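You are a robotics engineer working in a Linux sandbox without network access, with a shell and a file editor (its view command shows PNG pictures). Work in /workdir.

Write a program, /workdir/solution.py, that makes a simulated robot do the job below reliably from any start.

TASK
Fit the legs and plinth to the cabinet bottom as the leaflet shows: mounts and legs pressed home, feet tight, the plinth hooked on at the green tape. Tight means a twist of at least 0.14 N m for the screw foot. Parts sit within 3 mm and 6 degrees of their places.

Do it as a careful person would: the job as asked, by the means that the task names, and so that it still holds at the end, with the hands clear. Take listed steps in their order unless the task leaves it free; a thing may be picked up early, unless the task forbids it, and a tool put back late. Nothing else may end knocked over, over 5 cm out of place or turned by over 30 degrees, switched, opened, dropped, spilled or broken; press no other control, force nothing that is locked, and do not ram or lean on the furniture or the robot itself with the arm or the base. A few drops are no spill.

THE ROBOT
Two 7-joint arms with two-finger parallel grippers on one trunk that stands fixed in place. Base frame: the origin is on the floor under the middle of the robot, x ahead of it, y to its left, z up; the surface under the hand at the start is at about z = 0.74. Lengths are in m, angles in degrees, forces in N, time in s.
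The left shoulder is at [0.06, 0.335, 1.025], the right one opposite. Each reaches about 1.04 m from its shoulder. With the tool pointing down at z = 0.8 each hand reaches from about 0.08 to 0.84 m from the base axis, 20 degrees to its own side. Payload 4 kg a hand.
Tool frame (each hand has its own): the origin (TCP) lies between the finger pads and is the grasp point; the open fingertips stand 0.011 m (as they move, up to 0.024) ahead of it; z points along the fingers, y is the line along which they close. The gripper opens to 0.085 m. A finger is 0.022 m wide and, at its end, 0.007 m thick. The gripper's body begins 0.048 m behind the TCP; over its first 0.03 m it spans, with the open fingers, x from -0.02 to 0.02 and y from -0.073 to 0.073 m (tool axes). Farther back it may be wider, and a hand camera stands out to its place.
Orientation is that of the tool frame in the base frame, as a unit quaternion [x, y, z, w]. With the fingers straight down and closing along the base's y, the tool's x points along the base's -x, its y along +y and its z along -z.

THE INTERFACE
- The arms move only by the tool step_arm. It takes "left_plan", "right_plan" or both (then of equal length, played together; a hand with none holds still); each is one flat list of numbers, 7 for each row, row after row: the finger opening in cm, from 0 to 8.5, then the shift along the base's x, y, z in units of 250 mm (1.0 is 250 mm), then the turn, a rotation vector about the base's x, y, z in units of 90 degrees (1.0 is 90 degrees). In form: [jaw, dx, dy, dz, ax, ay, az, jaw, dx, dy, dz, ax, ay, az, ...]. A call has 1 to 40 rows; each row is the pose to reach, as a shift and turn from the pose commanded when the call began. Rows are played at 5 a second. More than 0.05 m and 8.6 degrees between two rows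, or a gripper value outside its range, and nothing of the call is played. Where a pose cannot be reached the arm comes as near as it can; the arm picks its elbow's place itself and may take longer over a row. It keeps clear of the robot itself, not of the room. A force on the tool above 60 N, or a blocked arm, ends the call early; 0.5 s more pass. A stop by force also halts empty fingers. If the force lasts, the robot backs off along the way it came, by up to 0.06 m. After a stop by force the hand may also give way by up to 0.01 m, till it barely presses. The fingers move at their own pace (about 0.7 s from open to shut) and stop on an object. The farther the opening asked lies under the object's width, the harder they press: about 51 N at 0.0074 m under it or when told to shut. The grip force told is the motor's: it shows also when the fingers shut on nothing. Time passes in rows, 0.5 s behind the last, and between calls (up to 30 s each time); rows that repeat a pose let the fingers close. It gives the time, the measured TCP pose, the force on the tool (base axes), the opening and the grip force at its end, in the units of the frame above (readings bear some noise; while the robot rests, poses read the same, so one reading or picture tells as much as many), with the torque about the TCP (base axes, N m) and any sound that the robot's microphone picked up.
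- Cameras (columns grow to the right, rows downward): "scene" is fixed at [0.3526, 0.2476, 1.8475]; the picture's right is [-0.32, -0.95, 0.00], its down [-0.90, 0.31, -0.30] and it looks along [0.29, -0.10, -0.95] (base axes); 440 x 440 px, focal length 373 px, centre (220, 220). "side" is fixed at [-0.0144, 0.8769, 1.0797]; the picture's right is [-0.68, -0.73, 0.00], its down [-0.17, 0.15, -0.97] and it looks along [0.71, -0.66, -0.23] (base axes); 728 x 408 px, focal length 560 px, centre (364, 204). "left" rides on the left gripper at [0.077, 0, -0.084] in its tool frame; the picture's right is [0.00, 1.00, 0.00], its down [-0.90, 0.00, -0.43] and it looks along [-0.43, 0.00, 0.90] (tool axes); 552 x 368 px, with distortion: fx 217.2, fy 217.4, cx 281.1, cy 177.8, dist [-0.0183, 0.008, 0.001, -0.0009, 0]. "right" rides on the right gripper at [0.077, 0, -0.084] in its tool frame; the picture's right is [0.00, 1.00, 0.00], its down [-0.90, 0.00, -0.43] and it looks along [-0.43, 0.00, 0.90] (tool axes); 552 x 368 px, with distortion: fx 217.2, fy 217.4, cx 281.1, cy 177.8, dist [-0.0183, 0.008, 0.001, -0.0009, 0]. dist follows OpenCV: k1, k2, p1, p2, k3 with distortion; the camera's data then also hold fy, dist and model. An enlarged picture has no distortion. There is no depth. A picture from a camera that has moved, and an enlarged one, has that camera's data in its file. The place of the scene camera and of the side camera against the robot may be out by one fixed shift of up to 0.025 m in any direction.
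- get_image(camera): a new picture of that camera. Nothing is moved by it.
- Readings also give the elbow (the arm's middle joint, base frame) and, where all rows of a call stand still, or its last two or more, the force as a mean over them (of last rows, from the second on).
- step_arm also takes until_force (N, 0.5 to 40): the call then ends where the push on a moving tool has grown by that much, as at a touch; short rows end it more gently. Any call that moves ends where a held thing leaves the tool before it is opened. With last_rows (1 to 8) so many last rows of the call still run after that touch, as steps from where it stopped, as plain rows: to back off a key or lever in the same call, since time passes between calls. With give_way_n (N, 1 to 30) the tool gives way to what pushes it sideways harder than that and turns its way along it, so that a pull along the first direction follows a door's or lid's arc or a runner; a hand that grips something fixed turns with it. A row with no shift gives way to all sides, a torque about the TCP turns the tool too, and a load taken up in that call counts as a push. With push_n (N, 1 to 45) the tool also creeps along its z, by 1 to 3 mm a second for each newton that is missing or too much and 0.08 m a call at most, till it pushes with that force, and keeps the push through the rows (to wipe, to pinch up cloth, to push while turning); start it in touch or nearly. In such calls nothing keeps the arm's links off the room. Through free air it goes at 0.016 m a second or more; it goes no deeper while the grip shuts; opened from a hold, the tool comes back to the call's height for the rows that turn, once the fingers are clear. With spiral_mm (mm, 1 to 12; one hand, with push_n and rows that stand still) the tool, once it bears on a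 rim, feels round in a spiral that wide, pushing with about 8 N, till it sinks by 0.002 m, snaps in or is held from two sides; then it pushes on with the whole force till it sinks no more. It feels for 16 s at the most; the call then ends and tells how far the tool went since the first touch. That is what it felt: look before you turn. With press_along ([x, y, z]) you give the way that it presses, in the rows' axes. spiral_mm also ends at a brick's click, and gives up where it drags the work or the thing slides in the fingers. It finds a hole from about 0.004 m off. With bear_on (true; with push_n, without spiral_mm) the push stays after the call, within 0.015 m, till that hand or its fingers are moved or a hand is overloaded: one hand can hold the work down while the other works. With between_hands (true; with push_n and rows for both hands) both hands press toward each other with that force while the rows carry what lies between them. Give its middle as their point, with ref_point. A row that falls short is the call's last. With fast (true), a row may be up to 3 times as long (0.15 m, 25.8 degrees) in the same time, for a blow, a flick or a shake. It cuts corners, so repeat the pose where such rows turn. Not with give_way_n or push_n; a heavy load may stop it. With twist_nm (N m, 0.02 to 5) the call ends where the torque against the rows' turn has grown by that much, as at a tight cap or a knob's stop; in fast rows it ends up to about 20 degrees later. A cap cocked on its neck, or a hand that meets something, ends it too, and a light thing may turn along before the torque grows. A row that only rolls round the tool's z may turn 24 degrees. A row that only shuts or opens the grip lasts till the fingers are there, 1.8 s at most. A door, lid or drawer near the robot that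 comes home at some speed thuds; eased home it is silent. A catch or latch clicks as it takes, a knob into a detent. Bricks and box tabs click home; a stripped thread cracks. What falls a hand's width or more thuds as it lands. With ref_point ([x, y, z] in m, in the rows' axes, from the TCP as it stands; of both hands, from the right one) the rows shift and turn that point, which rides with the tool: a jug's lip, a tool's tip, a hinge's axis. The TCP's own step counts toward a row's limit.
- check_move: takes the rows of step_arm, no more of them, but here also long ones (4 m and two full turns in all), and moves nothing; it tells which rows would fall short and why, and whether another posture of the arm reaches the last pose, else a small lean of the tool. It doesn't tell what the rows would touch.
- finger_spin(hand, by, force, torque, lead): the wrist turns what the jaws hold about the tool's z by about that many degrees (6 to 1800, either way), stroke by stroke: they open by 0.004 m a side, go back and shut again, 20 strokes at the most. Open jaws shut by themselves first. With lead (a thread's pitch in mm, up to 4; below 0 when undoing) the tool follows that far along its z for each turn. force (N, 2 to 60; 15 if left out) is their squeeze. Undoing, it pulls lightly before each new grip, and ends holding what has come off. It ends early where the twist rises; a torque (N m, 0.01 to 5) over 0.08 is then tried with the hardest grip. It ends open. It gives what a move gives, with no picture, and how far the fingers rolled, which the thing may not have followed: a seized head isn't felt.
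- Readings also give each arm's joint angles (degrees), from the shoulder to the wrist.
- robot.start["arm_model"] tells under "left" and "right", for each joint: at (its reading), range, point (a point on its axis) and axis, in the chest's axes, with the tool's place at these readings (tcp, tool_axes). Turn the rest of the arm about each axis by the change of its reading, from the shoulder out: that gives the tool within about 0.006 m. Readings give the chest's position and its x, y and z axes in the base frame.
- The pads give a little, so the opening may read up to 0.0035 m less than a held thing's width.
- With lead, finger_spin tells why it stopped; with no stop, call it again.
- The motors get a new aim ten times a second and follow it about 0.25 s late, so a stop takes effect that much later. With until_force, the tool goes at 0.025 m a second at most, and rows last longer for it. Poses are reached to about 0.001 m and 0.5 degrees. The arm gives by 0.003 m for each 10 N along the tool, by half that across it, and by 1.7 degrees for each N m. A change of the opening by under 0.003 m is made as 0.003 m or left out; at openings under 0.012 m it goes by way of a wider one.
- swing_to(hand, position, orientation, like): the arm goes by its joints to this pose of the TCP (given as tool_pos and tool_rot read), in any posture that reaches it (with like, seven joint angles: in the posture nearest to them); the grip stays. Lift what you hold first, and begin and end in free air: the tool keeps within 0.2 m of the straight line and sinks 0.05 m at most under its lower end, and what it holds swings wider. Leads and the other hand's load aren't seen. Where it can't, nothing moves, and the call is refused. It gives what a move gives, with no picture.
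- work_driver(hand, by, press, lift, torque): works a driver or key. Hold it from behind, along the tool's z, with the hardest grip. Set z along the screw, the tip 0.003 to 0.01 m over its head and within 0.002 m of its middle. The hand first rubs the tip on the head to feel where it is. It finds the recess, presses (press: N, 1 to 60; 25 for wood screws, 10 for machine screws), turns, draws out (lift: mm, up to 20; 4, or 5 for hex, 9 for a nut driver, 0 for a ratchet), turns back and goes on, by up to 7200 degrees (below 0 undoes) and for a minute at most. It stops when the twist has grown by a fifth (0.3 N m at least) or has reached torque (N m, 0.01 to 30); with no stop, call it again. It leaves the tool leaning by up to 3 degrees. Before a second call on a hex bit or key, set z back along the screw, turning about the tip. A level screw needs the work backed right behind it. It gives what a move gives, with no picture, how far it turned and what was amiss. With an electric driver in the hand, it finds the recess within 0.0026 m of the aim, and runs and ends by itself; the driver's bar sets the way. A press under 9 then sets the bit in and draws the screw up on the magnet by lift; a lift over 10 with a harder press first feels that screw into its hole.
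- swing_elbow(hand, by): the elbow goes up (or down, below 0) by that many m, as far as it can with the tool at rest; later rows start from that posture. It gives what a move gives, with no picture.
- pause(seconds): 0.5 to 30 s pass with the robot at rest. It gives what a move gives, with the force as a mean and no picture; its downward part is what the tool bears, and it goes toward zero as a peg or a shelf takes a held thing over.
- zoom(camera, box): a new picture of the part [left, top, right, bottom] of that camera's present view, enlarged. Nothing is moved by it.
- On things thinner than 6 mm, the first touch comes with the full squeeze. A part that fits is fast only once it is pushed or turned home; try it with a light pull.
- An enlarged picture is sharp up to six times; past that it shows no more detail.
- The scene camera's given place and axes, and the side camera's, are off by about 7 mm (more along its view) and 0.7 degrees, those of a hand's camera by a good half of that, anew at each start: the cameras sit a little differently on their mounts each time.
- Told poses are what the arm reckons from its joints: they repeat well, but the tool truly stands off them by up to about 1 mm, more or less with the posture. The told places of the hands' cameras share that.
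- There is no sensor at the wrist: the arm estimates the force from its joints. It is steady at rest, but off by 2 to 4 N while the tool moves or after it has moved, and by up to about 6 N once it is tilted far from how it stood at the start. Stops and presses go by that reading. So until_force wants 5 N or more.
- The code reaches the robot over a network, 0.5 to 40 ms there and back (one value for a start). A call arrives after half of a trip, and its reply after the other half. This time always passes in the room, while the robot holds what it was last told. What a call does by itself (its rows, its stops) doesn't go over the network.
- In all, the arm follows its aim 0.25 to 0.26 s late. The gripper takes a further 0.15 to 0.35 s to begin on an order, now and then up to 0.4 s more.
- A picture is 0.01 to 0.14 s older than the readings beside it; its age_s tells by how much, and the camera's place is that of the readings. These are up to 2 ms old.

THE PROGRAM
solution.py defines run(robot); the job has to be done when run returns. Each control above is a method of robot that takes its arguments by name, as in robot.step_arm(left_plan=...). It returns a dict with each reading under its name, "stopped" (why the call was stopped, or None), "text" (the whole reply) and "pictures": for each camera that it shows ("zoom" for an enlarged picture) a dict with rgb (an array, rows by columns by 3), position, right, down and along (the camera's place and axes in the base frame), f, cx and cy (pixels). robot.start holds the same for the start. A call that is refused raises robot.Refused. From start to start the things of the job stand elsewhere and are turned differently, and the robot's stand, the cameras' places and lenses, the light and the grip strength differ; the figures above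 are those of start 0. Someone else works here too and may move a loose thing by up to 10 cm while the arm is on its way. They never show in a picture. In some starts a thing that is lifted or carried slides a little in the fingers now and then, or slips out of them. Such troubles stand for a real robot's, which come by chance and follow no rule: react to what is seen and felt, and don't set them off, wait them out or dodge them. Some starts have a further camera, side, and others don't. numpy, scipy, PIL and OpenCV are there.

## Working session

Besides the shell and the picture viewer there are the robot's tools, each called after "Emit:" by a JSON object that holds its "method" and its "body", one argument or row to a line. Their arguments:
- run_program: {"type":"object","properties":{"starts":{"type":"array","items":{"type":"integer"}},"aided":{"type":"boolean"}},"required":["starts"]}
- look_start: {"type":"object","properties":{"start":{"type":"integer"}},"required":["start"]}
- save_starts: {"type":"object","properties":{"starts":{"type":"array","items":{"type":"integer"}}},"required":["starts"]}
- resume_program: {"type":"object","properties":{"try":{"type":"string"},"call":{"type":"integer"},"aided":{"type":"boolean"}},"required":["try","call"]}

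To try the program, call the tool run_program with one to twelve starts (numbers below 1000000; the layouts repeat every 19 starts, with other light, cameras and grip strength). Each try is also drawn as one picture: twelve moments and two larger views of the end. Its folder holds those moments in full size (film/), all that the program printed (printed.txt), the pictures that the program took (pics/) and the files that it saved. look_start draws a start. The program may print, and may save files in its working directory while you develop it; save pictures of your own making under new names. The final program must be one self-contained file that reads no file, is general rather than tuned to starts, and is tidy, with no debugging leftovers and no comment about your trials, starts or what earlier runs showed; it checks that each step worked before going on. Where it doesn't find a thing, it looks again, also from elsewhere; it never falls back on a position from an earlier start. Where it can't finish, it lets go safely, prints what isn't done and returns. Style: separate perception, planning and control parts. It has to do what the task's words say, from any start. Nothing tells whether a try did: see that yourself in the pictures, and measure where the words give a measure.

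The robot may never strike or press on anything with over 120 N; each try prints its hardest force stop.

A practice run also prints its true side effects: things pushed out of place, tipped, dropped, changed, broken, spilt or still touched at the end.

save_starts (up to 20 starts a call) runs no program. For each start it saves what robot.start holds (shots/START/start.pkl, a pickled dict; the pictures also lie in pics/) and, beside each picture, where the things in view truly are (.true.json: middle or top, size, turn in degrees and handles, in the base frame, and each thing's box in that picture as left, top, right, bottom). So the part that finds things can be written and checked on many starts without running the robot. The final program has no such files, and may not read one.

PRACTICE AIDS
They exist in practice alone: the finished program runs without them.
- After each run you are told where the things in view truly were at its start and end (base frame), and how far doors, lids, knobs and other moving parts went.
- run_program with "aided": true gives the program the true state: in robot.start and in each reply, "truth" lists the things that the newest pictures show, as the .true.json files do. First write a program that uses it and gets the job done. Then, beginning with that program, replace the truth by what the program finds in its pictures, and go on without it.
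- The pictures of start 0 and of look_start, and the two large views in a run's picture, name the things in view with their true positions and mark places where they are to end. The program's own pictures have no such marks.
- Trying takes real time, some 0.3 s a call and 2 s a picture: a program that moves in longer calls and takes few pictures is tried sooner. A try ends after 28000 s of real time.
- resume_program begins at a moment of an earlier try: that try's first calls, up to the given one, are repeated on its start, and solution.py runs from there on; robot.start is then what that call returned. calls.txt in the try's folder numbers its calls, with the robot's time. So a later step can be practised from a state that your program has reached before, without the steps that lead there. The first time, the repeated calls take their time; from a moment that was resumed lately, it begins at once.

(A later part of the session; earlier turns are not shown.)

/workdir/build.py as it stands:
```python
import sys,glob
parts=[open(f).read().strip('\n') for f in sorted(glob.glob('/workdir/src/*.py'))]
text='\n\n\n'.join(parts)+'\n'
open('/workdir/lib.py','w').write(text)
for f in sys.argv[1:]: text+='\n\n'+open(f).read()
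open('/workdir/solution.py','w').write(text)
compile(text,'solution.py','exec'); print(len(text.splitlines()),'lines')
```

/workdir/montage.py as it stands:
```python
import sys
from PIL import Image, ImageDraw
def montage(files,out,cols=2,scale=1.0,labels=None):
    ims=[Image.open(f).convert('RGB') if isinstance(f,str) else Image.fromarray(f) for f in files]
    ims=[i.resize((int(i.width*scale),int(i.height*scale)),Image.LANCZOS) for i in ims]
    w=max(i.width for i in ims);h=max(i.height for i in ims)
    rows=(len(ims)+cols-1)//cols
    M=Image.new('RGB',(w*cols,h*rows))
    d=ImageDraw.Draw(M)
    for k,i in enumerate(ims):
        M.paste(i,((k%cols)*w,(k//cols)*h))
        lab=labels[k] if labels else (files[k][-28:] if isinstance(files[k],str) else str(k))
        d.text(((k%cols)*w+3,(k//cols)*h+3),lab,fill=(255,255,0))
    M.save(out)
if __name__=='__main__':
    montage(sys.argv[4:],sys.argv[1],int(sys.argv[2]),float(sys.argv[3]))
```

```bash
cd /workdir && cat exp/trace.py dbg.sh lg.sh ed.py; ls runs | tail -30
```

```text
# ---------------- development tracing ----------------
import pickle, time, traceback, os
np.set_printoptions(precision=1,suppress=True,linewidth=220)
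_print=print
def print(*a): TR.log('!!',*a); _print(f'[{TR.calls}]',*a)
class TR:
    job=None; robot=None; n=0; calls=0; truth=[]; last=None; depth=0; clock=0
    @staticmethod
    def log(*a):
        with open('log.txt','a') as f: _print(f'[{TR.calls:4d} {TR.clock:6.1f}]',*a,file=f)
class Spy:
    def __init__(s,robot): s._r=robot; s.start=robot.start; s.Refused=robot.Refused
    def __getattr__(s,name):
        f=getattr(s._r,name)
        def g(**k):
            TR.calls+=1
            r=f(**k); TR.clock=r.get('clock',TR.clock)
            if r.get('truth') and name=='zoom': TR.truth=r['truth']
            if name=='step_arm' and 'truth' in r and r['truth']: TR.truth=r['truth']
            if name=='zoom': TR.last=r['pictures']['zoom']
            if name=='check_move':
                if 'fall short' in r['text']: TR.log('   check:',r['text'][:170].replace('\n',' '))
                return r
            h=k.get('hand') or ('left' if 'left_plan' in k else 'right')
            heard=[l for l in r['text'].split('\n') if l.startswith('heard') or 'went since' in l]
            opts={a:b for a,b in k.items() if 'plan' not in a and a not in('press_along','position','orientation','like')}
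            if name!='zoom' and (r['stopped'] or heard or name!='step_arm' or 'push_n' in k or 'out of reach' in r['text']) and not (name=='swing_to' and not r['stopped']):
                TR.log('  ',name[:5],h[0],opts,np.array(r[h+'_tool_pos'])*1e3,'F',r[h+'_wrist_force'],'M',r[h+'_ft_torque'],'w',r[h+'_width'],'|',(r['stopped'] or '')[8:130],'|',' '.join(heard),('SHORT',r[h+'_joint angles']) if 'out of reach' in r['text'] else '')
            return r
        return g
NAMES={'mount':'leg mount','leg':'cabinet leg','foot':'screw foot','clip':'plinth clip','plinth':'plinth board'}
def versus(kind,pose):
    T=[t for t in TR.truth if t['name']==NAMES[kind.name]]
    if not T: return ''
    c=apply(pose,kind.middle+{CLIP:[0.0098,0,0],PLINTH:[0,0.005,0]}.get(kind,[0,0,0]))
    t=min(T,key=lambda t:np.linalg.norm(np.array(t['centre'])-c))
    ax=pose[:3,2]; yaw=heading(pose[:3,0]) if kind is CLIP else heading(pose[:3,0])-90 if kind is PLINTH else heading(ax)
    return f"err {(c-t['centre'])*1e3} tilt {angle_between(ax,UP):.1f}/{t.get('tilt')} yaw {yaw:.1f}/{t.get('yaw')}"
def shot(tag,view,shapes):
    im=np.clip(view.colours,0,255).astype(np.uint8).copy(); im[view.hidden>0,1]=np.maximum(im[view.hidden>0,1],80)
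    for (pieces,pose),col in zip(shapes,itertools.chain([(255,255,0),(255,0,0)] if len(shapes)==2 else [],itertools.repeat((255,0,0)))):
        if pose is None: continue
        for p in np.clip(view.project(apply(pose,outline(view,pieces,pose,200)[0])),-9,9999): cv2.circle(im,(int(round(p[0])),int(round(p[1]))),0,col,-1)
    cv2.imwrite(f'v{TR.calls:04d}_{tag}.jpg',im[...,::-1],[cv2.IMWRITE_JPEG_QUALITY,92])
def keep(tag,view,**k):
    d=dict(k,rgb=np.clip(view.colours,0,255).astype(np.uint8),hidden=np.packbits(view.hidden>0),pose=view.pose,told=view.told,focal=view.focal,centre=view.centre,truth=TR.truth)
    pickle.dump(d,open(f'k{TR.calls:04d}_{tag}.pkl','wb'))
def wrap(owner,name,after=None,before=None):
    f=owner[name] if isinstance(owner,dict) else getattr(owner,name)
    def g(*a,**k):
        c=before(*a,**k) if before else None
        r=f(*a,**k)
        if after: after(r,c,*a,**k)
        return r
    if isinstance(owner,dict): owner[name]=g
    else: setattr(owner,name,g)
G=globals()
def a_refind(r,c,view,part,panel):
    TR.log(' refind',part.kind.name,None if r is None else f'sup {r.support:.2f} moved {(r.middle-part.middle)*1e3} '+versus(part.kind,r.pose))
    shot('refind',view,[(part.kind.pieces,part.pose),(part.kind.pieces,r and r.pose)]); keep('refind',view,kind=part.kind.name,believed=part.pose,panel=panel)
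wrap(G,'refind',a_refind)
def a_held(r,c,view,kind,grasp):
    tool=view.told@inverse(CAMERA_IN_TOOL)
    TR.log(' held',kind.name,None if r is None else f'shift {(apply(r,kind.middle)-apply(grasp,kind.middle))*1e3} turn {rotation_vector(r[:3,:3]@grasp[:3,:3].T)} '+versus(kind,tool@r),'| before',versus(kind,tool@grasp))
    shot('held',view,[(kind.pieces,tool@grasp),(kind.pieces,None if r is None else tool@r)]); keep('held',view,kind=kind.name,believed=grasp)
wrap(G,'find_held',a_held)
def a_sight(r,c,b,view,hole):
    TR.log(' sight',hole,r,(b.panel[:3,3]-c[:3,3])*1e3,panel_err(b.panel))
    pieces=[apply(b.fitted[k,hole],p) for k in (MOUNT,LEG,FOOT) if (k,hole) in b.fitted for p in k.pieces] or [HOLES[hole]+circle(HOLE_RADIUS,0)]
    shot('sight',view,[(pieces,c),(pieces,b.panel if r else None)]); keep('sight',view,pieces=pieces,believed=c,hole=hole)
wrap(Bench,'sight',a_sight,lambda b,view,hole:b.panel)
def panel_err(P):
    T=[t for t in TR.truth if 'panel' in t['name']]
    return f"panel err {(P[:3,3]-[0,0,0.009]-T[0]['centre'])*1e3} yaw {heading(P[:3,0]):.2f}/{T[0]['yaw']+90}" if T else f'panel {P[:3,3]*1e3} {heading(P[:3,0]):.2f}'
def a_survey(r,c,b,view):
    TR.log('survey',panel_err(b.panel),'loose',' '.join(p.kind.name[0] for p in b.loose),'missing',[b.missing(k) for k in KINDS],'leaflet',b.leaflet is not None,'rack',b.rack is not None)
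    view.hidden[:]=0
    shot('survey',view,[(p.kind.pieces,p.pose) for p in b.parts()]+[([LEAFLET_FACE],b.leaflet)]+[([PANEL_TOP],b.panel)]*3)
wrap(Bench,'survey',a_survey,lambda b,view:keep('survey',view,state=bstate(b)) if len(b.fitted)%3==0 else None)
def a_gather(r,c,b,view):
    if view.width<700: TR.log(' search',[p.kind.name+' '+versus(p.kind,p.pose) for p in b.loose[c:]]); shot('search',view,[(p.kind.pieces,p.pose) for p in b.loose[c:]]+[([PANEL_TOP],None)]*3)
wrap(Bench,'gather',a_gather,lambda b,view:(view.width<700 and keep('search',view,state=bstate(b),table=b.table.corners),len(b.loose))[1])
wrap(G,'seam_clarity',lambda r,c,view,pose:(TR.log(f' seam {r:.1f}',versus(LEG,pose)),shot('seam',view,[(LEG.pieces,pose)])))
wrap(G,'plan_move',lambda m,c,b,arms,part,goal,**k:TR.log(' plan',part.kind.name,part.middle*1e3,'LR'[m.arm],f'cost {m.cost:.1f} lean {angle_between(m.pick[:3,2],-UP):.0f} w {m.width} final {m.final} cpu {time.process_time()-c:.1f}'),lambda *a,**k:time.process_time())
wrap(G,'calibrate',lambda r,c,views,panel,*a:TR.log(' calib',len(views),r[0][:3,3]*1e3,rotation_vector(r[0][:3,:3])*10,len(a[2]) if len(a)>2 else '',panel_err(r[1])))
wrap(Hand,'twist',lambda r,c,h,s,t,left:(r[1] or left<130) and TR.log(f'   twisted {r[0]:.1f} of {left:.0f}',r[1]))
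def a_seated(r,c,view,kind,seat):
    TR.log(' seated',kind.name,None if r is None else f'off {(r[:3,3]-seat[:3,3])*1e3} turn {rotation_vector(r[:3,:3]@seat[:3,:3].T)[2]:.1f} '+versus(kind,r))
    shot('seated',view,[(kind.pieces,seat),(kind.pieces,r)]); keep('seated',view,kind=kind.name,believed=seat)
wrap(G,'find_seated',a_seated)
def bstate(b): return dict(panel=b.panel,fitted={(k.name,h):v for (k,h),v in b.fitted.items()},loose=[(p.kind.name,p.pose) for p in b.loose],rack=b.rack,stand=b.stand,leaflet=b.leaflet,doubts=b.doubts)
def state(job):
    return dict(bstate(job.bench),cams=[(c.first|{'rgb':np.zeros(np.shape(c.first['rgb'])[:2]+(0,))},c.correction,c.balance) for c in (job.hands[0].camera,job.hands[1].camera,job.scene)],calls=TR.calls,overlooked=job.overlooked)
def b_fit(job,kind,hole,attempt):
    TR.log(f'=== {kind.name} {hole} attempt {attempt}'); pickle.dump(state(job),open(f'state{TR.calls:04d}.pkl','wb'))
wrap(Assembly,'fit',before=b_fit)
def travel(h,b,end,onward=(),f=Hand.travel):
    try: f(h,b,end,onward)
    except Trouble:
        pickle.dump(dict(state=bstate(b),hand=h.name,joints=h.joints,pose=h.pose,end=end,onward=list(onward),spheres=h.spheres()),open(f'k{TR.calls:04d}_travel.pkl','wb')); raise
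Hand.travel=travel
RESUME=None; STOP_AFTER=None
def run(robot):
    global STEPS
    spy=Spy(robot); K={k.name:k for k in KINDS}
    if STOP_AFTER is not None: STEPS=STEPS[:STOP_AFTER]
    if RESUME:
        import base64
        s=pickle.loads(base64.b64decode(RESUME)); TR.calls=s['calls']
        spy.start=dict(robot.start,pictures={n:c[0] for n,c in zip(('left','right','scene'),s['cams'])})
    job=TR.job=Assembly(spy)
    if RESUME:
        for c,(_,c.correction,c.balance) in zip((job.hands[0].camera,job.hands[1].camera,job.scene),s['cams']): pass
        b=job.bench=Bench(s['panel']); b.fitted={(K[k],h):v for (k,h),v in s['fitted'].items()}; b.loose=[Part(K[k],p) for k,p in s['loose']]
        b.rack,b.stand,b.leaflet,b.doubts,job.overlooked=s['rack'],s['stand'],s['leaflet'],s['doubts'],s['overlooked']
        job.calibrate=lambda:None
        for h in job.hands: h.jaw=min(h.width,0.085)
        STEPS=[(k,[h for h in hs if (k,h) not in b.fitted]) for k,hs in STEPS]
    try: job.work()
    except Exception: print(traceback.format_exc())
    TR.log('END')
    if TR.truth and job.bench:
        job.scene.picture(job.scene.size/2,1); T=[t for t in TR.truth if 'panel' in t['name']][0]
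        P=frame([*T['centre'][:2],.758],turn(UP,T['yaw']+90))
        for (k,h) in job.bench.fitted: TR.log('FINAL',k.name,h,versus(k,P@frame(HOLES[h])@SEATS[k]))
#!/bin/bash
# usage: dbg.sh [stop_after|-] [state.pkl]
cd /workdir; : > exp/_opt.py
[ -n "$1" ] && [ "$1" != "-" ] && echo "STOP_AFTER=$1" >> exp/_opt.py
[ -n "$2" ] && python3 -c "import base64,sys;print('RESUME=%r'%base64.b64encode(open('$2','rb').read()).decode())" >> exp/_opt.py
[ -f exp/_extra.py ] && cat exp/_extra.py >> exp/_opt.py
python3 build.py exp/trace.py exp/_opt.py
#!/bin/bash
# lg.sh run from to : compact log between call numbers
awk -v a=${2:-0} -v b=${3:-99999} '{n=substr($0,2,4)+0; if(n>=a&&n<=b) print}' /workdir/runs/$1/log.txt | sed -e 's/the commanded pose is now the measured one//; s/(left hand)//; s/(right hand)//; s/step_ //; s/ hand would fall short: row [0-9, ]*//; s/(1 is at the shoulder)//; s/  */ /g' | cut -c1-${W:-210}
import glob
def sub(a,b,n=1):
    fs=[f for f in glob.glob('/workdir/src/*.py') if a in open(f).read()]
    assert len(fs)==1 or (n==0 and fs),(fs,a)
    for f in fs:
        t=open(f).read(); assert n==0 or t.count(a)==1,(t.count(a),a); open(f,'w').write(t.replace(a,b))
def between(a,b,new):
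    fs=[f for f in glob.glob('/workdir/src/*.py') if a in open(f).read()]; assert len(fs)==1,(fs,a)
    t=open(fs[0]).read(); assert t.count(a)==1,a; i=t.index(a); j=t.index(b,i+1) if b else len(t)
    open(fs[0],'w').write(t[:i]+new+t[j:])
006_start10
006_start13
006_start14
006_start16
006_start17
006_start7
007_start0
008_start0
009_start0
010_start0
011_start0
012_start0
013_start0
014_start0
014_start1
015_start1
015_start13
015_start15
015_start16
015_start17
015_start18
015_start2
015_start3
015_start5
015_start6
015_start7
015_start9
017_start0
017_start1
017_start2
```

```bash
cd /workdir && for s in 6 3 5 13 16; do echo "##### $s"; n=$(grep -n "=== plinth" runs/015_start$s/log.txt | head -1 | cut -d: -f1); tail -n +$n runs/015_start$s/log.txt | sed -e 's/the commanded pose is now the measured one//; s/(left hand)//; s/(right hand)//; s/step_ //; s/  */ /g' | grep -v "FINAL \(mount\|leg\|foot\)" | grep -v "check:" | cut -c1-230; done
```

```text
##### 6
[ 753 1308.3] === plinth 0 attempt 0
[ 761 1313.2] survey panel err [-0.5 -0.2 -0.4] yaw 1.79/2.0 loose p missing [0, 0, 0, 0, 0] signs 1 rack True
[ 766 1321.6] refind plinth sup 0.97 moved [ 0.6 -0.4 -0.2] err [ 0.7 -0.6 -0.1] tilt 0.0/0 yaw -90.7/-91.0
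[ 766 1321.6] plan plinth [ 664.6 -201.6 807.9] R cost 0.1 lean 15 w 0.016 final True cpu 0.0
[ 770 1325.2] refind plinth sup 0.98 moved [ 0. 0.3 -0.1] err [ 0.6 -0.3 -0.2] tilt 0.0/0 yaw -90.6/-91.0
[ 777 1334.6] held plinth shift [ 0. -0.3 0.1] turn [ 0. -0. -0.1] err [ 0.1 0.4 -1.1] tilt 0.2/0 yaw -88.4/-88.0 | before err [ 0. 0.2 -1. ] tilt 0.2/0 yaw -88.5/-88.0
[ 778 1334.6] sight 0 True [-0.6 0.5 0. ] panel err [-1. 0.3 -0.4] yaw 1.79/2.0
[ 781 1342.5] r {'until_force': 8} [639.5 42.6 878.7] F [-0.1, 1.1, -0.8] M [0.09, 0.02, 0.0] w 0.0161 | in row 15 : the force on the tool changed by as much as was asked; the commanded pose now lies on the row's li | 
[ 791 1359.3] sight 0 True [ 0.2 -0.2 -0. ] panel err [-0.8 0.1 -0.4] yaw 1.79/2.0
[ 792 1359.3] seated plinth off [-3.7 -1.9 6.6] turn 0.5 err [-3.3 -0.5 6.8] tilt 0.0/0 yaw -87.7/-88.0
[ 792 1359.3] plan plinth [639.9 41.5 826.8] L cost 0.0 lean 0 w 0.016 final True cpu 0.0
[ 806 1377.5] sight 0 True [-0.3 -0.4 -0. ] panel err [-1.1 -0.3 -0.4] yaw 1.79/2.0
[ 807 1377.5] seated plinth off [-2. -1.7 8.7] turn 0.5 err [-4. -0.7 8.8] tilt 0.0/0 yaw -87.7/-88.0
[ 807 1377.5] plan plinth [641.2 41.3 828.8] L cost 0.0 lean 0 w 0.016 final True cpu 0.0
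[ 814 1388.8] l {'until_force': 12} [642.2 42.1 876.8] F [0.0, 0.1, -1.3] M [0.09, -0.19, -0.01] w 0.0161 | in row 9 : the force on the tool changed by as much as was asked; the commanded pose now lies on the row's line | 
[ 820 1395.3] sight 0 True [ 0.2 0.3 -0. ] panel err [-0.9 -0. -0.4] yaw 1.79/2.0
[ 821 1395.3] seated plinth off [-1.4 -1.5 9.1] turn 0.1 err [-4.1 -1.2 9.2] tilt 0.0/0 yaw -88.1/-88.0
[ 821 1395.3] plan plinth [642.1 41.8 829.2] L cost 0.0 lean 0 w 0.016 final True cpu 0.0
[ 828 1406.2] l {'until_force': 12} [642. 42.1 877.3] F [-0.7, 1.2, -1.5] M [-0.14, -0.65, 0.11] w 0.0161 | in row 9 : the force on the tool changed by as much as was asked; the commanded pose now lies on the row's line | 
[ 834 1412.5] sight 0 True [-0. 0.2 -0. ] panel err [-0.9 0.2 -0.4] yaw 1.79/2.0
[ 835 1412.5] seated plinth off [ 3.5 -1.7 0. ] turn -0.2 err [-0.2 -0.1 0.1] tilt 0.0/0 yaw -88.4/-88.0
[ 835 1412.5] plan plinth [646.9 41.9 820.1] L cost 0.0 lean 0 w 0.016 final True cpu 0.0
[ 848 1430.8] sight 0 True [ 0.2 -0.1 -0. ] panel err [-0.7 0.1 -0.4] yaw 1.79/2.0
[ 849 1430.8] seated plinth off [-3.3 -0.2 6.2] turn 0.1 err [-2.8 -0.7 6.3] tilt 0.0/0 yaw -88.1/-88.0
[ 849 1430.8] plan plinth [640.3 43.3 826.3] L cost 0.0 lean 0 w 0.016 final True cpu 0.0
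[ 863 1449.2] sight 0 True [ 0.1 -0.2 -0. ] panel err [-0.7 -0. -0.4] yaw 1.79/2.0
[ 864 1449.2] seated plinth off [ 1.1 -0.3 -0.2] turn 0.0 err [-0.3 -0. -0.1] tilt 0.0/0 yaw -88.2/-88.0
[ 867 1455.9] END
[ 868 1455.9] FINAL clip 1 err [ 0.7 1.3 -0.1] tilt 0.0/0 yaw -88.0/-87.0
[ 868 1455.9] FINAL clip 0 err [ 0.8 0.3 -0.1] tilt 0.0/0 yaw -88.0/-87.0
[ 868 1455.9] FINAL plinth 0 err [-0. 0.4 0.5] tilt 0.0/0 yaw -88.0/-88.0
##### 3
[ 825 1436.8] === plinth 0 attempt 0
[ 833 1441.6] survey panel err [ 0.6 -0.6 0.4] yaw 4.93/5.0 loose p missing [0, 0, 0, 0, 0] signs 1 rack True
[ 838 1448.9] refind plinth sup 0.96 moved [ 0.2 -0.1 -0.2] err [-0.9 -0.7 0.6] tilt 0.0/0 yaw -88.4/-88.0
[ 838 1448.9] plan plinth [ 688.3 -289.7 808.6] R cost 0.1 lean 15 w 0.016 final True cpu 0.0
[ 842 1452.4] refind plinth sup 0.96 moved [ 0. -0.2 -0.2] err [-0.9 -1. 0.5] tilt 0.0/0 yaw -88.5/-88.0
[ 849 1462.3] held plinth shift [-0.3 0. 1.1] turn [ 0. -0. -0.1] err [-0.5 -0.3 -0.9] tilt 0.1/0 yaw -85.0/-85.0 | before err [-0.5 -0.3 0.3] tilt 0.1/0 yaw -85.0/-85.0
[ 850 1462.3] sight 0 True [0. 0.5 0. ] panel err [ 0.6 -0.1 0.4] yaw 4.93/5.0
[ 859 1475.9] sight 0 True [-0.4 -0.7 -0. ] panel err [ 0.2 -0.9 0.4] yaw 4.93/5.0
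[ 860 1475.9] seated plinth off [ 0.8 0.6 -0.9] turn 0.3 err [ 0.2 -1.3 -0.1] tilt 0.0/0 yaw -84.7/-85.0
[ 863 1482.3] END
[ 864 1482.3] FINAL clip 1 err [-1. 0.2 -0.1] tilt 0.0/0 yaw -85.0/-83.0
[ 864 1482.3] FINAL clip 0 err [-0.3 0.4 -0.1] tilt 0.0/0 yaw -85.0/-82.0
[ 864 1482.3] FINAL plinth 0 err [-0.6 -1. 0.5] tilt 0.0/0 yaw -85.0/-85.0
##### 5
[ 863 1467.6] === plinth 0 attempt 0
[ 871 1472.5] survey panel err [-0.3 0.3 0.3] yaw -0.69/0.0 loose p missing [0, 0, 0, 0, 0] signs 3 rack True
[ 876 1479.8] refind plinth sup 1.00 moved [ 0.3 0.1 -0.2] err [-1.1 -0.3 0.6] tilt 0.0/0 yaw -93.9/-93.0
[ 876 1479.8] plan plinth [ 680.5 -339.3 808.6] R cost 0.0 lean 0 w 0.016 final True cpu 0.0
[ 880 1483.2] refind plinth sup 0.98 moved [ 0.1 0.2 -0.1] err [-1.1 -0.1 0.5] tilt 0.0/0 yaw -93.8/-93.0
[ 887 1492.8] held plinth shift [ 1.1 0.1 -1.1] turn [ 0. -2.4 0.1] err [ 0.1 -0.8 1.3] tilt 2.6/0 yaw -90.8/-90.0 | before err [-1. -0.7 0.2] tilt 0.3/0 yaw -90.7/-90.0
[ 888 1492.8] sight 0 False [0. 0. 0.] panel err [-0.3 0.3 0.3] yaw -0.69/0.0
[ 900 1506.5] held plinth shift [ 0. -0. -0.1] turn [-0. 0. 0.1] err [ 0.5 -0.9 1.5] tilt 0.3/2 yaw -90.6/-90.0 | before err [ 0.5 -1. 1.4] tilt 0.3/2 yaw -90.6/-90.0
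[ 901 1506.5] sight 0 True [0.5 0.6 0. ] panel err [0.1 0.9 0.3] yaw -0.69/0.0
[ 904 1513.9] r {'until_force': 8} [649.9 -88.1 878.5] F [-0.5, -0.4, -2.9] M [0.11, -0.18, 0.1] w 0.0158 | in row 15 : the force on the tool changed by as much as was asked; the commanded pose now lies on the row's li | 
[ 910 1520.5] sight 0 True [-0.6 -0.1 0. ] panel err [-0.4 0.8 0.3] yaw -0.69/0.0
[ 911 1520.5] seated plinth off [-2.1 0. -0.2] turn 0.0 err [-0.9 -0.9 0.6] tilt 0.0/0 yaw -90.7/-90.0
[ 911 1520.5] plan plinth [651. -87.9 820.6] R cost 0.0 lean 0 w 0.016 final True cpu 0.0
[ 924 1537.9] sight 0 True [0.4 0. 0. ] panel err [-0. 0.9 0.3] yaw -0.69/0.0
[ 925 1537.9] seated plinth off [0.1 0.1 0.2] turn -0.2 err [-0.3 -0.7 1.1] tilt 0.0/0 yaw -90.9/-91.0
[ 928 1544.3] END
[ 929 1544.3] FINAL clip 1 err [ 2. 0.2 -0.1] tilt 0.0/0 yaw -90.0/-91.0
[ 929 1544.3] FINAL clip 0 err [ 2. -1.8 -0.1] tilt 0.0/0 yaw -90.0/-91.0
[ 929 1544.3] FINAL plinth 0 err [ 2. -1.7 0.5] tilt 0.0/0 yaw -90.0/-91.0
##### 13
[ 970 1559.8] === plinth 0 attempt 0
[ 977 1563.0] survey panel err [-0. 0.1 -0.5] yaw 1.39/1.0 loose p missing [0, 0, 0, 0, 0] signs 2 rack True
[ 982 1572.2] refind plinth sup 0.96 moved [-0.6 0.1 -0.2] err [-0.9 -0.5 -0.2] tilt 0.0/0 yaw -90.1/-90.0
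[ 982 1572.2] plan plinth [ 616.1 -190.5 807.8] R cost 0.1 lean 15 w 0.016 final True cpu 0.0
[ 987 1579.4] refind plinth sup 0.96 moved [ 0. 0.5 -0.2] err [-0.9 0. -0.5] tilt 0.0/0 yaw -90.1/-90.0
[ 994 1587.7] held plinth shift [-0.3 0.2 1.1] turn [-0. 0. 0.1] err [-1.3 0.1 -2.4] tilt 0.3/0 yaw -88.5/-88.0 | before err [-1.3 0.3 -1.3] tilt 0.3/0 yaw -88.4/-88.0
[ 995 1587.7] sight 0 True [-0.4 0.5 0. ] panel err [-0.4 0.6 -0.5] yaw 1.39/1.0
[1008 1614.2] sight 0 True [0.7 0.8 0. ] panel err [ 0.3 1.3 -0.5] yaw 1.39/1.0
[1009 1614.2] seated plinth off [ 1.3 -0.9 0.7] turn 0.0 err [ 0.5 -0.3 0.7] tilt 0.0/0 yaw -88.6/-88.0
[1012 1621.3] END
[1013 1621.3] FINAL clip 1 err [-1.1 -0.3 -0.1] tilt 0.0/0 yaw -89.0/-89.0
[1013 1621.3] FINAL clip 0 err [-1.1 -0.3 -0.1] tilt 0.0/0 yaw -89.0/-89.0
[1013 1621.3] FINAL plinth 0 err [-2.5 -0.7 0.5] tilt 0.0/0 yaw -89.0/-88.0
##### 16
[ 823 1490.2] === plinth 0 attempt 0
[ 831 1495.1] survey panel err [-0.2 0.4 -0.2] yaw -0.91/-1.0 loose p missing [0, 0, 0, 0, 0] signs 2 rack True
[ 836 1503.1] refind plinth sup 1.00 moved [ 0.2 -0.3 -0.1] err [-0. -0.4 0.2] tilt 0.0/0 yaw -83.2/-83.0
[ 836 1503.1] plan plinth [ 580.6 -291.4 808.2] R cost 0.0 lean 0 w 0.016 final True cpu 0.0
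[ 840 1507.0] refind plinth sup 1.00 moved [-0.1 0.4 0. ] err [-0.2 -0. 0.2] tilt 0.0/0 yaw -83.2/-83.0
[ 847 1515.1] held plinth shift [-0. 0. 0.9] turn [ 0. -0. -0.1] err [-0.2 -0.6 -1.2] tilt 0.1/0 yaw -90.7/-91.0 | before err [-0.2 -0.6 -0.3] tilt 0.1/0 yaw -90.8/-91.0
[ 848 1515.1] sight 0 True [-0.1 0.1 0. ] panel err [-0.3 0.5 -0.2] yaw -0.91/-1.0
[ 857 1530.1] sight 0 True [ 0.7 -0.3 -0. ] panel err [ 0.4 0.2 -0.2] yaw -0.91/-1.0
[ 858 1530.1] seated plinth off [-0.9 0.2 1.2] turn 0.1 err [-0.8 -0.3 1.5] tilt 0.0/0 yaw -90.8/-91.0
[ 861 1536.4] END
[ 862 1536.4] FINAL clip 1 err [-0.9 -0.3 -0.1] tilt 0.0/0 yaw -91.0/-91.0
[ 862 1536.4] FINAL clip 0 err [-0.9 -0.3 -0.1] tilt 0.0/0 yaw -91.0/-89.0
[ 862 1536.4] FINAL plinth 0 err [-0.5 -0.7 0.5] tilt 0.0/0 yaw -91.0/-91.0
```

```bash
cd /workdir && ls runs/015_start6/ | grep seated; python3 montage.py view/a.jpg 2 1.5 runs/015_start6/v0792_seated.jpg runs/015_start6/v0835_seated.jpg runs/015_start5/v0911_seated.jpg runs/015_start13/v1009_seated.jpg
```

```text
k0215_seated.pkl
k0220_seated.pkl
k0226_seated.pkl
k0404_seated.pkl
k0440_seated.pkl
k0792_seated.pkl
k0807_seated.pkl
k0821_seated.pkl
k0835_seated.pkl
k0849_seated.pkl
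k0864_seated.pkl
v0215_seated.jpg
v0220_seated.jpg
v0226_seated.jpg
v0404_seated.jpg
v0440_seated.jpg
v0792_seated.jpg
v0807_seated.jpg
v0821_seated.jpg
v0835_seated.jpg
v0849_seated.jpg
v0864_seated.jpg
```

View /workdir/view/a.jpg

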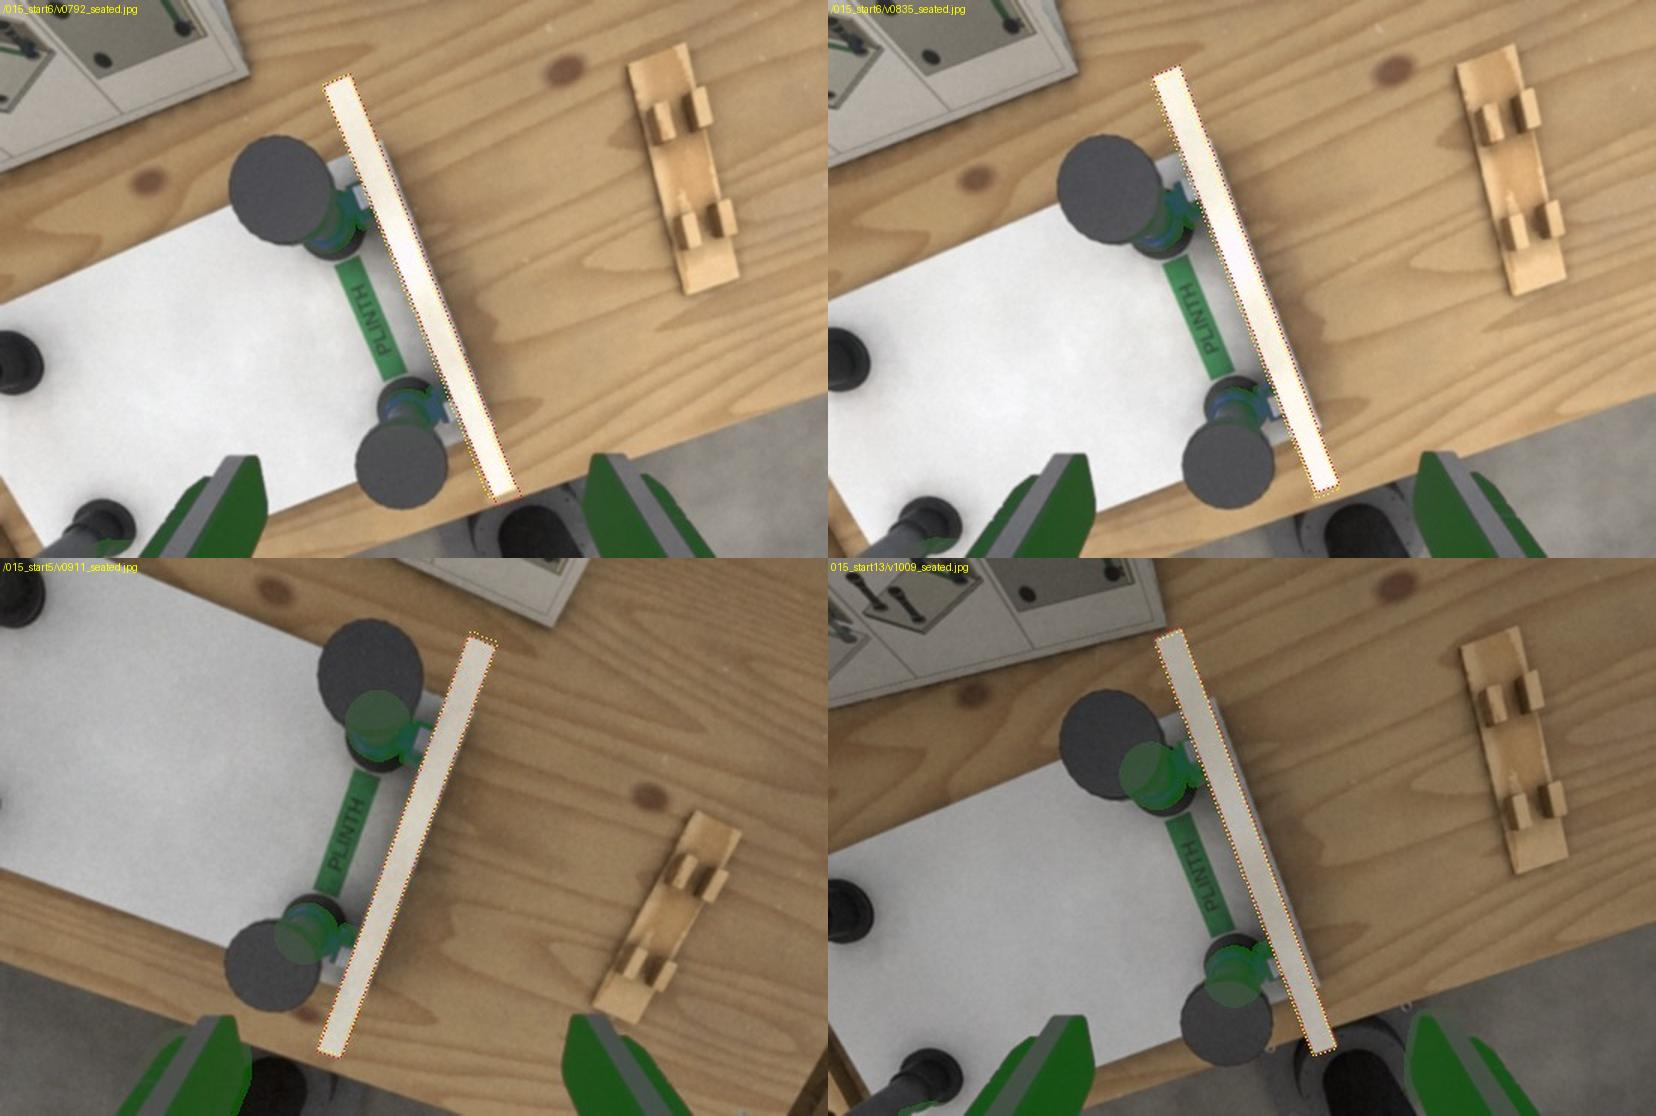

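```bash
cd /workdir && n=$(grep -n "=== clip" runs/015_start2/log.txt | head -1 | cut -d: -f1); tail -n +$n runs/015_start2/log.txt | sed -e 's/the commanded pose is now the measured one//; s/(left hand)//; s/(right hand)//; s/step_ //; s/  */ /g' | grep -v "FINAL \(mount\|leg\|foot\)" | grep -v "check:" | cut -c1-190 | head -120
```

```text
[ 337 474.7] === clip 1 attempt 0
[ 345 479.6] survey panel err [ 0. -0.8 -0.9] yaw -2.15/-2.0 loose p c c f f f f missing [0, 0, 0, 0, 0] signs 1 rack True
[ 345 479.6] plan clip [514.7 -98.7 745.9] R cost 2.2 lean 45 w 0.0408 final True cpu 0.1
[ 350 491.3] refind clip sup 1.18 moved [ 1.7 -0.6 1.6] err [ 1.6 -0.9 0.5] tilt 0.0/0 yaw -176.0/-176.0
[ 358 504.9] held clip shift [ 0.7 -0. -1. ] turn [-0. -0. 0.3] err [ 0.3 -1.3 0.2] tilt 0.3/0 yaw -92.3/-93.0 | before err [ 0.6 -0.1 0. ] tilt 0.1/0 yaw -92.2/-93.0
[ 359 504.9] sight 1 True [1.1 1.5 0. ] panel err [ 1.1 0.7 -0.9] yaw -2.15/-2.0
[ 361 508.6] r {'until_force': 7} [728.3 101.4 904.9] F [-1.1, -1.2, 0.5] M [0.04, 0.01, 0.07] w 0.0409 | in row 5 : the force on the tool changed by as much as was asked; the commanded pose
[ 362 521.1] r {'push_n': 10, 'spiral_mm': 3} [727.6 100.2 824.9] F [-0.1, -4.4, 3.9] M [-0.01, 0.17, 0.3] w 0.0409 | | 
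[ 363 523.2] r {'until_force': 7} [728. 100.5 811.4] F [-0.5, -4.3, 3.7] M [-0.04, 0.26, 0.18] w 0.0409 | in row 7 : the force on the tool changed by as much as was asked; the commanded pose
[ 372 537.2] !! Trouble: the right hand did not arrive: out of reach.
[ 374 540.8] === clip 1 attempt 1
[ 381 553.9] swing r {'hand': 'right'} [ 400.4 -599.9 1120. ] F [0.2, 0.0, -0.8] M [-0.19, -0.06, -0.01] w 0.0648 | | 
[ 393 564.2] sight 1 True [-0. 0.4 -0. ] panel err [ 0.1 -1. -0.9] yaw -2.09/-2.0
[ 394 564.2] seated clip off [0. 0. 0.5] turn 1.1 err [-0.8 -0.8 -0.5] tilt 0.0/0 yaw -91.0/-91.0
[ 398 567.2] sight 1 True [-0.2 0.1 -0. ] panel err [-0.2 -0.9 -0.9] yaw -2.09/-2.0
[ 399 567.2] seated clip off [0. 0. 0.5] turn 1.1 err [-1. -0.7 -0.5] tilt 0.0/0 yaw -91.0/-91.0
[ 399 567.2] === clip 0 attempt 0
[ 407 573.8] survey panel err [ 0.1 -1.5 -0.9] yaw -2.09/-2.0 loose p c f f f f missing [0, 0, 0, 0, 0] signs 1 rack True
[ 407 573.8] plan clip [642. -89.6 745.9] L cost 2.0 lean 45 w 0.0408 final True cpu 0.1
[ 414 587.2] refind clip sup 1.21 moved [0.6 2.3 0.6] err [ 0.4 0.5 -0.5] tilt 0.0/0 yaw 4.7/5.0
[ 422 600.4] !! Trouble: the left hand did not arrive: out of reach.
[ 425 604.5] held clip shift [ 0.1 -0.5 -0.5] turn [0.1 0. 0.1] err [-0.1 -0.1 -0.2] tilt 0.1/0 yaw 4.3/4.0 | before err [ 0.2 0.5 -0.4] tilt 0.1/0 yaw 4.4/4.0
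[ 427 608.3] l {'until_force': 6} [630.2 -88.9 763.8] F [-1.0, 1.3, 0.2] M [-0.1, -0.21, 0.05] w 0.0399 | in row 9 : the force on the tool changed by as much as was asked; the commanded pose
[ 431 614.9] === clip 0 attempt 1
[ 441 623.3] survey panel err [ 0.1 -1.4 -0.9] yaw -2.09/-2.0 loose p c f f f f missing [0, 0, 0, 0, 0] signs 1 rack True
[ 441 623.3] plan clip [643.2 -89.7 745.9] L cost 2.0 lean 45 w 0.0408 final True cpu 0.1
[ 448 636.8] refind clip sup 1.21 moved [0.4 2.3 0.7] err [ 0.4 0.5 -0.4] tilt 0.0/0 yaw 4.9/5.0
[ 456 649.4] !! Trouble: the left hand did not arrive: out of reach.
[ 459 653.3] held clip shift [ 0.3 0.1 -0.7] turn [ 0.1 -0. 0. ] err [-1.4 0.5 0.5] tilt 0.3/0 yaw 5.1/4.0 | before err [-0.6 0.5 0.2] tilt 0.3/0 yaw 5.2/4.0
[ 461 657.1] l {'until_force': 6} [631.5 -88.8 763.2] F [-0.9, 2.6, -2.7] M [-0.01, -0.44, -0.17] w 0.0403 | in row 9 : the force on the tool changed by as much as was asked; the commanded p
[ 465 663.7] === clip 0 attempt 2
[ 475 672.1] survey panel err [ 0.1 -1.5 -0.9] yaw -2.09/-2.0 loose p c f f f f missing [0, 0, 0, 0, 0] signs 1 rack True
[ 475 672.1] plan clip [644.5 -89.7 745.9] L cost 2.0 lean 45 w 0.0408 final True cpu 0.1
[ 482 686.3] refind clip sup 1.24 moved [0.1 2.2 0.4] err [ 0.4 0.2 -0.6] tilt 0.0/0 yaw 4.4/4.0
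[ 490 700.4] !! Trouble: the left hand did not arrive: out of reach.
[ 493 704.5] held clip shift [ 0.5 -0.4 -1.3] turn [ 0. -0. -0.] err [-1.4 0.1 0.5] tilt 0.0/0 yaw 4.3/4.0 | before err [-0.2 0.6 -0. ] tilt 0.0/0 yaw 4.3/4.0
[ 500 715.7] === clip 0 attempt 3
[ 510 724.8] survey panel err [ 0.1 -1.5 -0.9] yaw -2.09/-2.0 loose p c f f f f missing [0, 0, 0, 0, 0] signs 1 rack True
[ 510 724.8] plan clip [646.2 -89.1 745.9] L cost 2.0 lean 45 w 0.0408 final True cpu 0.1
[ 517 737.6] refind clip sup 1.25 moved [0. 2.2 0.3] err [-0. 0.7 -0.8] tilt 0.0/0 yaw 4.0/4.0
[ 525 750.8] !! Trouble: the left hand did not arrive: out of reach.
[ 553 763.2] l {} [560.3 100.2 929.8] F [-3.2, -1.1, -1.9] M [-0.01, -0.43, 0.4] w 0.0483 | | heard: thud
[ 554 765.7] === clip 0 attempt 4
[ 563 775.7] survey panel err [ 0.1 -1.4 -0.9] yaw -2.09/-2.0 loose p c f f f f missing [0, 0, 0, 0, 0] signs 1 rack True
[ 563 775.7] plan clip [637.3 -22.9 745.9] L cost 4.3 lean 0 w 0.0604 final False cpu 1.2
[ 567 785.8] swing l {'hand': 'left'} [ 399.8 99.2 1120. ] F [-4.6, -1.0, -0.1] M [0.07, -0.63, -0.02] w 0.0763 | | 
[ 570 789.7] refind clip sup 1.13 moved [-1.3 1.2 0.2] err [-0.7 -0.3 -0.8] tilt 0.0/0 yaw 105.9/106.0
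[ 578 801.9] held clip shift [-0.1 0.3 0.2] turn [-0. 0. -0.3] err [-0.2 -0.6 -0.8] tilt 0.2/0 yaw -179.6/-180.0 | before err [-0.6 -0.5 -0.5] tilt 0.2/0 yaw -179.9/-180.0
[ 580 805.5] l {'until_force': 6} [572. 272.5 781.6] F [-5.1, 0.2, 0.6] M [0.01, -0.71, 0.02] w 0.0598 | in row 9 : the force on the tool changed by as much as was asked; the commanded pose 
[ 582 808.5] plan clip [581.1 272.1 763.9] R cost 1.9 lean 45 w 0.0408 final True cpu 0.1
[ 591 822.5] refind clip sup 1.25 moved [ 1.8 -0.3 1.1] err [ 1.1 -1.1 0.1] tilt 0.0/0 yaw 179.5/180.0
[ 604 839.7] held clip shift [-0.1 -0.5 -0.3] turn [-0. -0. 0.4] err [-0.5 0.1 0.5] tilt 0.5/0 yaw -92.5/-93.0 | before err [-1. 0.2 0.2] tilt 0.3/0 yaw -92.2/-93.0
[ 605 839.7] sight 0 True [ 0.5 1.4 -0. ] panel err [ 0.6 -0.1 -0.9] yaw -2.09/-2.0
[ 607 843.6] r {'until_force': 7} [560.9 106.7 904.8] F [0.8, -2.1, 0.4] M [0.09, 0.27, 0.21] w 0.0403 | in row 5 : the force on the tool changed by as much as was asked; the commanded pose 
[ 608 853.7] r {'push_n': 10, 'spiral_mm': 3} [560.7 105.9 824.7] F [-0.2, -1.8, 1.8] M [0.12, 0.04, 0.09] w 0.0403 | | the right tool went since the first touch: [-0.0005, -0.0004, -0.0614]
[ 620 872.9] sight 0 True [-0.6 -0.7 -0. ] panel err [ 0. -0.7 -0.9] yaw -2.09/-2.0
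[ 621 872.9] seated clip off [0. 0. 0.6] turn -0.4 err [-0. -0.3 -0.4] tilt 0.0/0 yaw -92.5/-92.0
[ 621 872.9] === foot 1 attempt 0
[ 629 879.6] survey panel err [ 0.1 -1.5 -0.9] yaw -2.09/-2.0 loose p f f f f missing [0, 0, 0, 0, 0] signs 1 rack True
[ 629 879.6] plan foot [692.6 -8.5 755.5] L cost 0.1 lean 15 w 0.0564 final True cpu 0.6
[ 634 890.8] refind foot sup 1.25 moved [-0.3 1.4 -0.2] err [-0.7 -0.1 -0.7] tilt 0.0/0 yaw -11.5/-95.0
[ 641 900.3] held foot shift [0.3 0. 0.2] turn [0. 0. 0.] err [-0.8 0.2 -1.6] tilt 0.2/0 yaw 168.2/-84.0 | before err [-1. 0.3 -1.5] tilt 0.2/0 yaw 163.1/-84.0
[ 642 900.3] sight 1 True [-0.2 0.7 -0. ] panel err [-0.1 -0.7 -0.9] yaw -2.09/-2.0
[ 650 910.8] sight 1 True [ 0.1 0.3 -0. ] panel err [-0. 0.6 -0.9] yaw -2.09/-2.0
[ 662 946.2] l {'twist_nm': 0.27} [729.6 116. 902.7] F [-2.6, -1.7, -2.2] M [-0.11, -0.52, 0.44] w 0.0556 | in row 16 : the torque grew by the amount asked; | 
[ 662 946.2] twisted 120.0 of 840 True
[ 670 967.5] l {'twist_nm': 0.27} [728. 115. 902.] F [-2.3, -1.8, 0.2] M [0.16, -0.46, 0.16] w 0.056 | in row 13 : the torque grew by the amount asked; | 
[ 670 967.5] twisted 88.7 of 600 True
[ 690 1021.7] l {'twist_nm': 0.27} [727.7 111.8 896.5] F [-3.4, -2.1, -2.5] M [0.43, -0.55, -0.07] w 0.0556 | in row 9 : the torque grew by the amount asked; | 
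[ 690 1021.7] twisted 20.8 of 31 True
[ 694 1026.1] l {'twist_nm': 0.27} [726.8 110. 897.6] F [-3.2, 0.0, -2.7] M [0.1, -0.45, -0.19] w 0.0556 | in row 3 : the torque grew by the amount asked; | 
[ 694 1026.1] twisted 2.3 of 10 True
[ 696 1029.7] === foot 3 attempt 0
[ 704 1035.9] survey panel err [ 0. -0.5 -0.9] yaw -2.11/-2.0 loose p f f f missing [0, 0, 0, 0, 0] signs 1 rack True
[ 704 1035.9] plan foot [546.3 -18.4 755.5] L cost 0.1 lean 15 w 0.0564 final True cpu 0.5
[ 709 1046.8] refind foot sup 1.25 moved [ 0.2 1.2 -0.2] err [-0.5 0.8 -0.7] tilt 0.0/0 yaw -16.8/-123.0
[ 717 1059.3] held foot shift [-0.2 -0.3 0.1] turn [ 0. -0. 0.] err [-0.7 -0.7 -1.6] tilt 0.6/1 yaw -69.6/-80.0 | before err [-0.5 -1. -1.4] tilt 0.6/1 yaw -69.6/-80.0
[ 718 1059.3] sight 3 True [-1.1 1.4 -0. ] panel err [-1. 0.9 -0.9] yaw -2.11/-2.0
[ 726 1070.3] sight 3 True [ 0.8 -1. -0. ] panel err [-0.3 -0.1 -0.9] yaw -2.11/-2.0
[ 739 1100.5] l {'twist_nm': 0.27} [740.7 419.9 903.8] F [-2.9, -0.8, -3.8] M [0.25, -0.44, -0.17] w 0.0553 | in row 3 : the torque grew by the amount asked; | 
[ 739 1100.5] twisted 8.1 of 839 True
[ 755 1145.1] l {'twist_nm': 0.27} [739.8 421.4 900.6] F [-3.3, -1.3, -2.7] M [0.22, -0.52, -0.03] w 0.0556 | in row 10 : the torque grew by the amount asked; | 
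[ 755 1145.1] twisted 66.8 of 471 True
[ 759 1151.7] l {'twist_nm': 0.27} [740.4 420.1 900.5] F [-4.6, -0.4, -1.2] M [-0.03, -0.64, -0.08] w 0.0556 | in row 3 : the torque grew by the amount asked; | 
[ 759 1151.7] twisted 17.5 of 404 True
[ 771 1180.8] l {'twist_nm': 0.27} [740.1 420.6 898.8] F [-2.4, -0.6, -0.1] M [0.15, -0.5, -0.01] w 0.0556 | in row 12 : the torque grew by the amount asked; | 
[ 771 1180.8] twisted 27.4 of 147 True
[ 775 1197.7] l {'twist_nm': 0.27} [740.1 422.2 897.8] F [-3.5, 0.0, 0.1] M [-0.07, -0.7, -0.03] w 0.0553 | in row 40 : the torque grew by the amount asked; | 
[ 775 1197.7] twisted 100.2 of 119 True
[ 779 1205.2] l {'twist_nm': 0.27} [740.8 420.1 897.5] F [-1.7, -0.6, -1.0] M [0.27, -0.33, -0.06] w 0.0556 | in row 3 : the torque grew by the amount asked; | 
[ 779 1205.2] twisted 5.9 of 19 True
[ 781 1208.0] === foot 0 attempt 0
[ 789 1212.8] survey panel err [-0.1 -1.3 -0.9] yaw -3.80/-4.0 loose p f f missing [0, 0, 0, 0, 0] signs 1 rack True
[ 789 1212.8] plan foot [451.4 26.8 755.5] L cost 0.0 lean 0 w 0.0564 final True cpu 0.5
[ 794 1221.6] refind foot None
[ 794 1221.6] !! Trouble: the foot is not where it was.
[ 796 1225.5] === foot 0 attempt 1
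[ 804 1231.8] survey panel err [-0.1 -1.3 -0.9] yaw -3.81/-4.0 loose p f f missing [0, 0, 0, 0, 0] signs 1 rack True
[ 804 1231.8] plan foot [451.3 26.7 755.5] L cost 0.0 lean 0 w 0.0564 final True cpu 0.4
[ 809 1241.7] refind foot None
[ 809 1241.7] !! Trouble: the foot is not where it was.
[ 811 1246.1] === foot 0 attempt 2
[ 819 1252.3] survey panel err [-0.1 -1.3 -0.9] yaw -3.80/-4.0 loose p f f missing [0, 0, 0, 0, 0] signs 1 rack True
[ 819 1252.3] plan foot [ 737.5 -154.1 755.5] R cost 0.1 lean 15 w 0.0564 final True cpu 0.4
[ 823 1262.2] swing r {'hand': 'right'} [ 400.4 -137.3 1120. ] F [0.8, -0.9, -0.4] M [0.13, 0.04, -0.35] w 0.0724 | | 
[ 827 1267.1] refind foot sup 0.87 moved [0.5 0.5 0.2] err [ 0.1 -0.6 -0.3] tilt 0.0/0 yaw 178.2/2.0
[ 836 1282.2] held foot shift [ 0.3 -0.5 -0.9] turn [-0.1 -0. 0. ] err [-0.3 -0.4 -0.1] tilt 0.1/0 yaw 179.5/164.0 | before err [-1. -0.1 -0.9] tilt 0.2/0 yaw -174.2/164.0
[ 837 1282.2] sight 0 True [ 0. 0.2 -0. ] panel err [-0.1 -1.2 -0.9] yaw -3.80/-4.0
[ 849 1303.5] sight 0 True [-0.6 -0.1 -0. ] panel err [-0.7 -1.3 -0.9] yaw -3.80/-4.0
[ 885 1404.9] twisted 99.8 of 119 False
[ 889 1412.2] l {'twist_nm': 0.27} [551.6 122.7 898.6] F [-2.5, -0.6, 0.0] M [0.07, -0.38, -0.03] w 0.0556 | in row 3 : the torque grew by the amount asked; | 
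[ 889 1412.2] twisted 3.1 of 19 True
[ 893 1417.0] l {'twist_nm': 0.27} [551.4 122.4 897.5] F [-2.2, -1.0, -0.6] M [0.34, -0.46, -0.08] w 0.0556 | in row 3 : the torque grew by the amount asked; | 
[ 893 1417.0] twisted 1.9 of 16 True
[ 895 1419.9] === foot 2 attempt 0
[ 903 1426.0] survey panel err [-0.1 -0.5 -0.9] yaw -3.77/-4.0 loose p f missing [0, 0, 0, 0, 0] signs 1 rack True
[ 903 1426.0] plan foot [451.4 26.8 755.5] L cost 0.0 lean 0 w 0.0564 final True cpu 0.4
[ 908 1434.8] refind foot None
[ 908 1434.8] !! Trouble: the foot is not where it was.
[ 910 1438.5] === foot 2 attempt 1
```

```bash
cd /workdir && ls runs/017_start0 runs/015_start3 | grep -v "^[kv][0-9]\|^state" ; ls runs/015_start3/film | head -30; tail -5 runs/015_start3/calls.txt; cat runs/015_start3/printed.txt | tail -40 | cut -c1-600; ls runs | head -30
```

```text
runs/015_start3:
calls.txt
film
film.png
log.txt
pics
printed.txt
solution.py

runs/017_start0:
calls.txt
film
film.png
ik.pkl
pics
printed.txt
solution.py
00_0s.png
01_42s.png
02_93s.png
03_142s.png
04_245s.png
05_342s.png
06_531s.png
07_730s.png
08_899s.png
09_1055s.png
10_1300s.png
11_1482s.png
860 1476.0 s zoom
861 1476.1 s check_move
862 1479.8 s step_arm
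863 1482.3 s step_arm
864 1482.3 s zoom
[77] Trouble: something is in the fingers' way.
[96] Trouble: the mount slipped out of the fingers.
[239] Trouble: the leg slipped out of the fingers.
002_start0
003_start0
004_start0
005_start1
005_start2
005_start3
006_start10
006_start13
006_start14
006_start16
006_start17
006_start7
007_start0
008_start0
009_start0
010_start0
011_start0
012_start0
013_start0
014_start0
014_start1
015_start1
015_start13
015_start15
015_start16
015_start17
015_start18
015_start2
015_start3
015_start5
```

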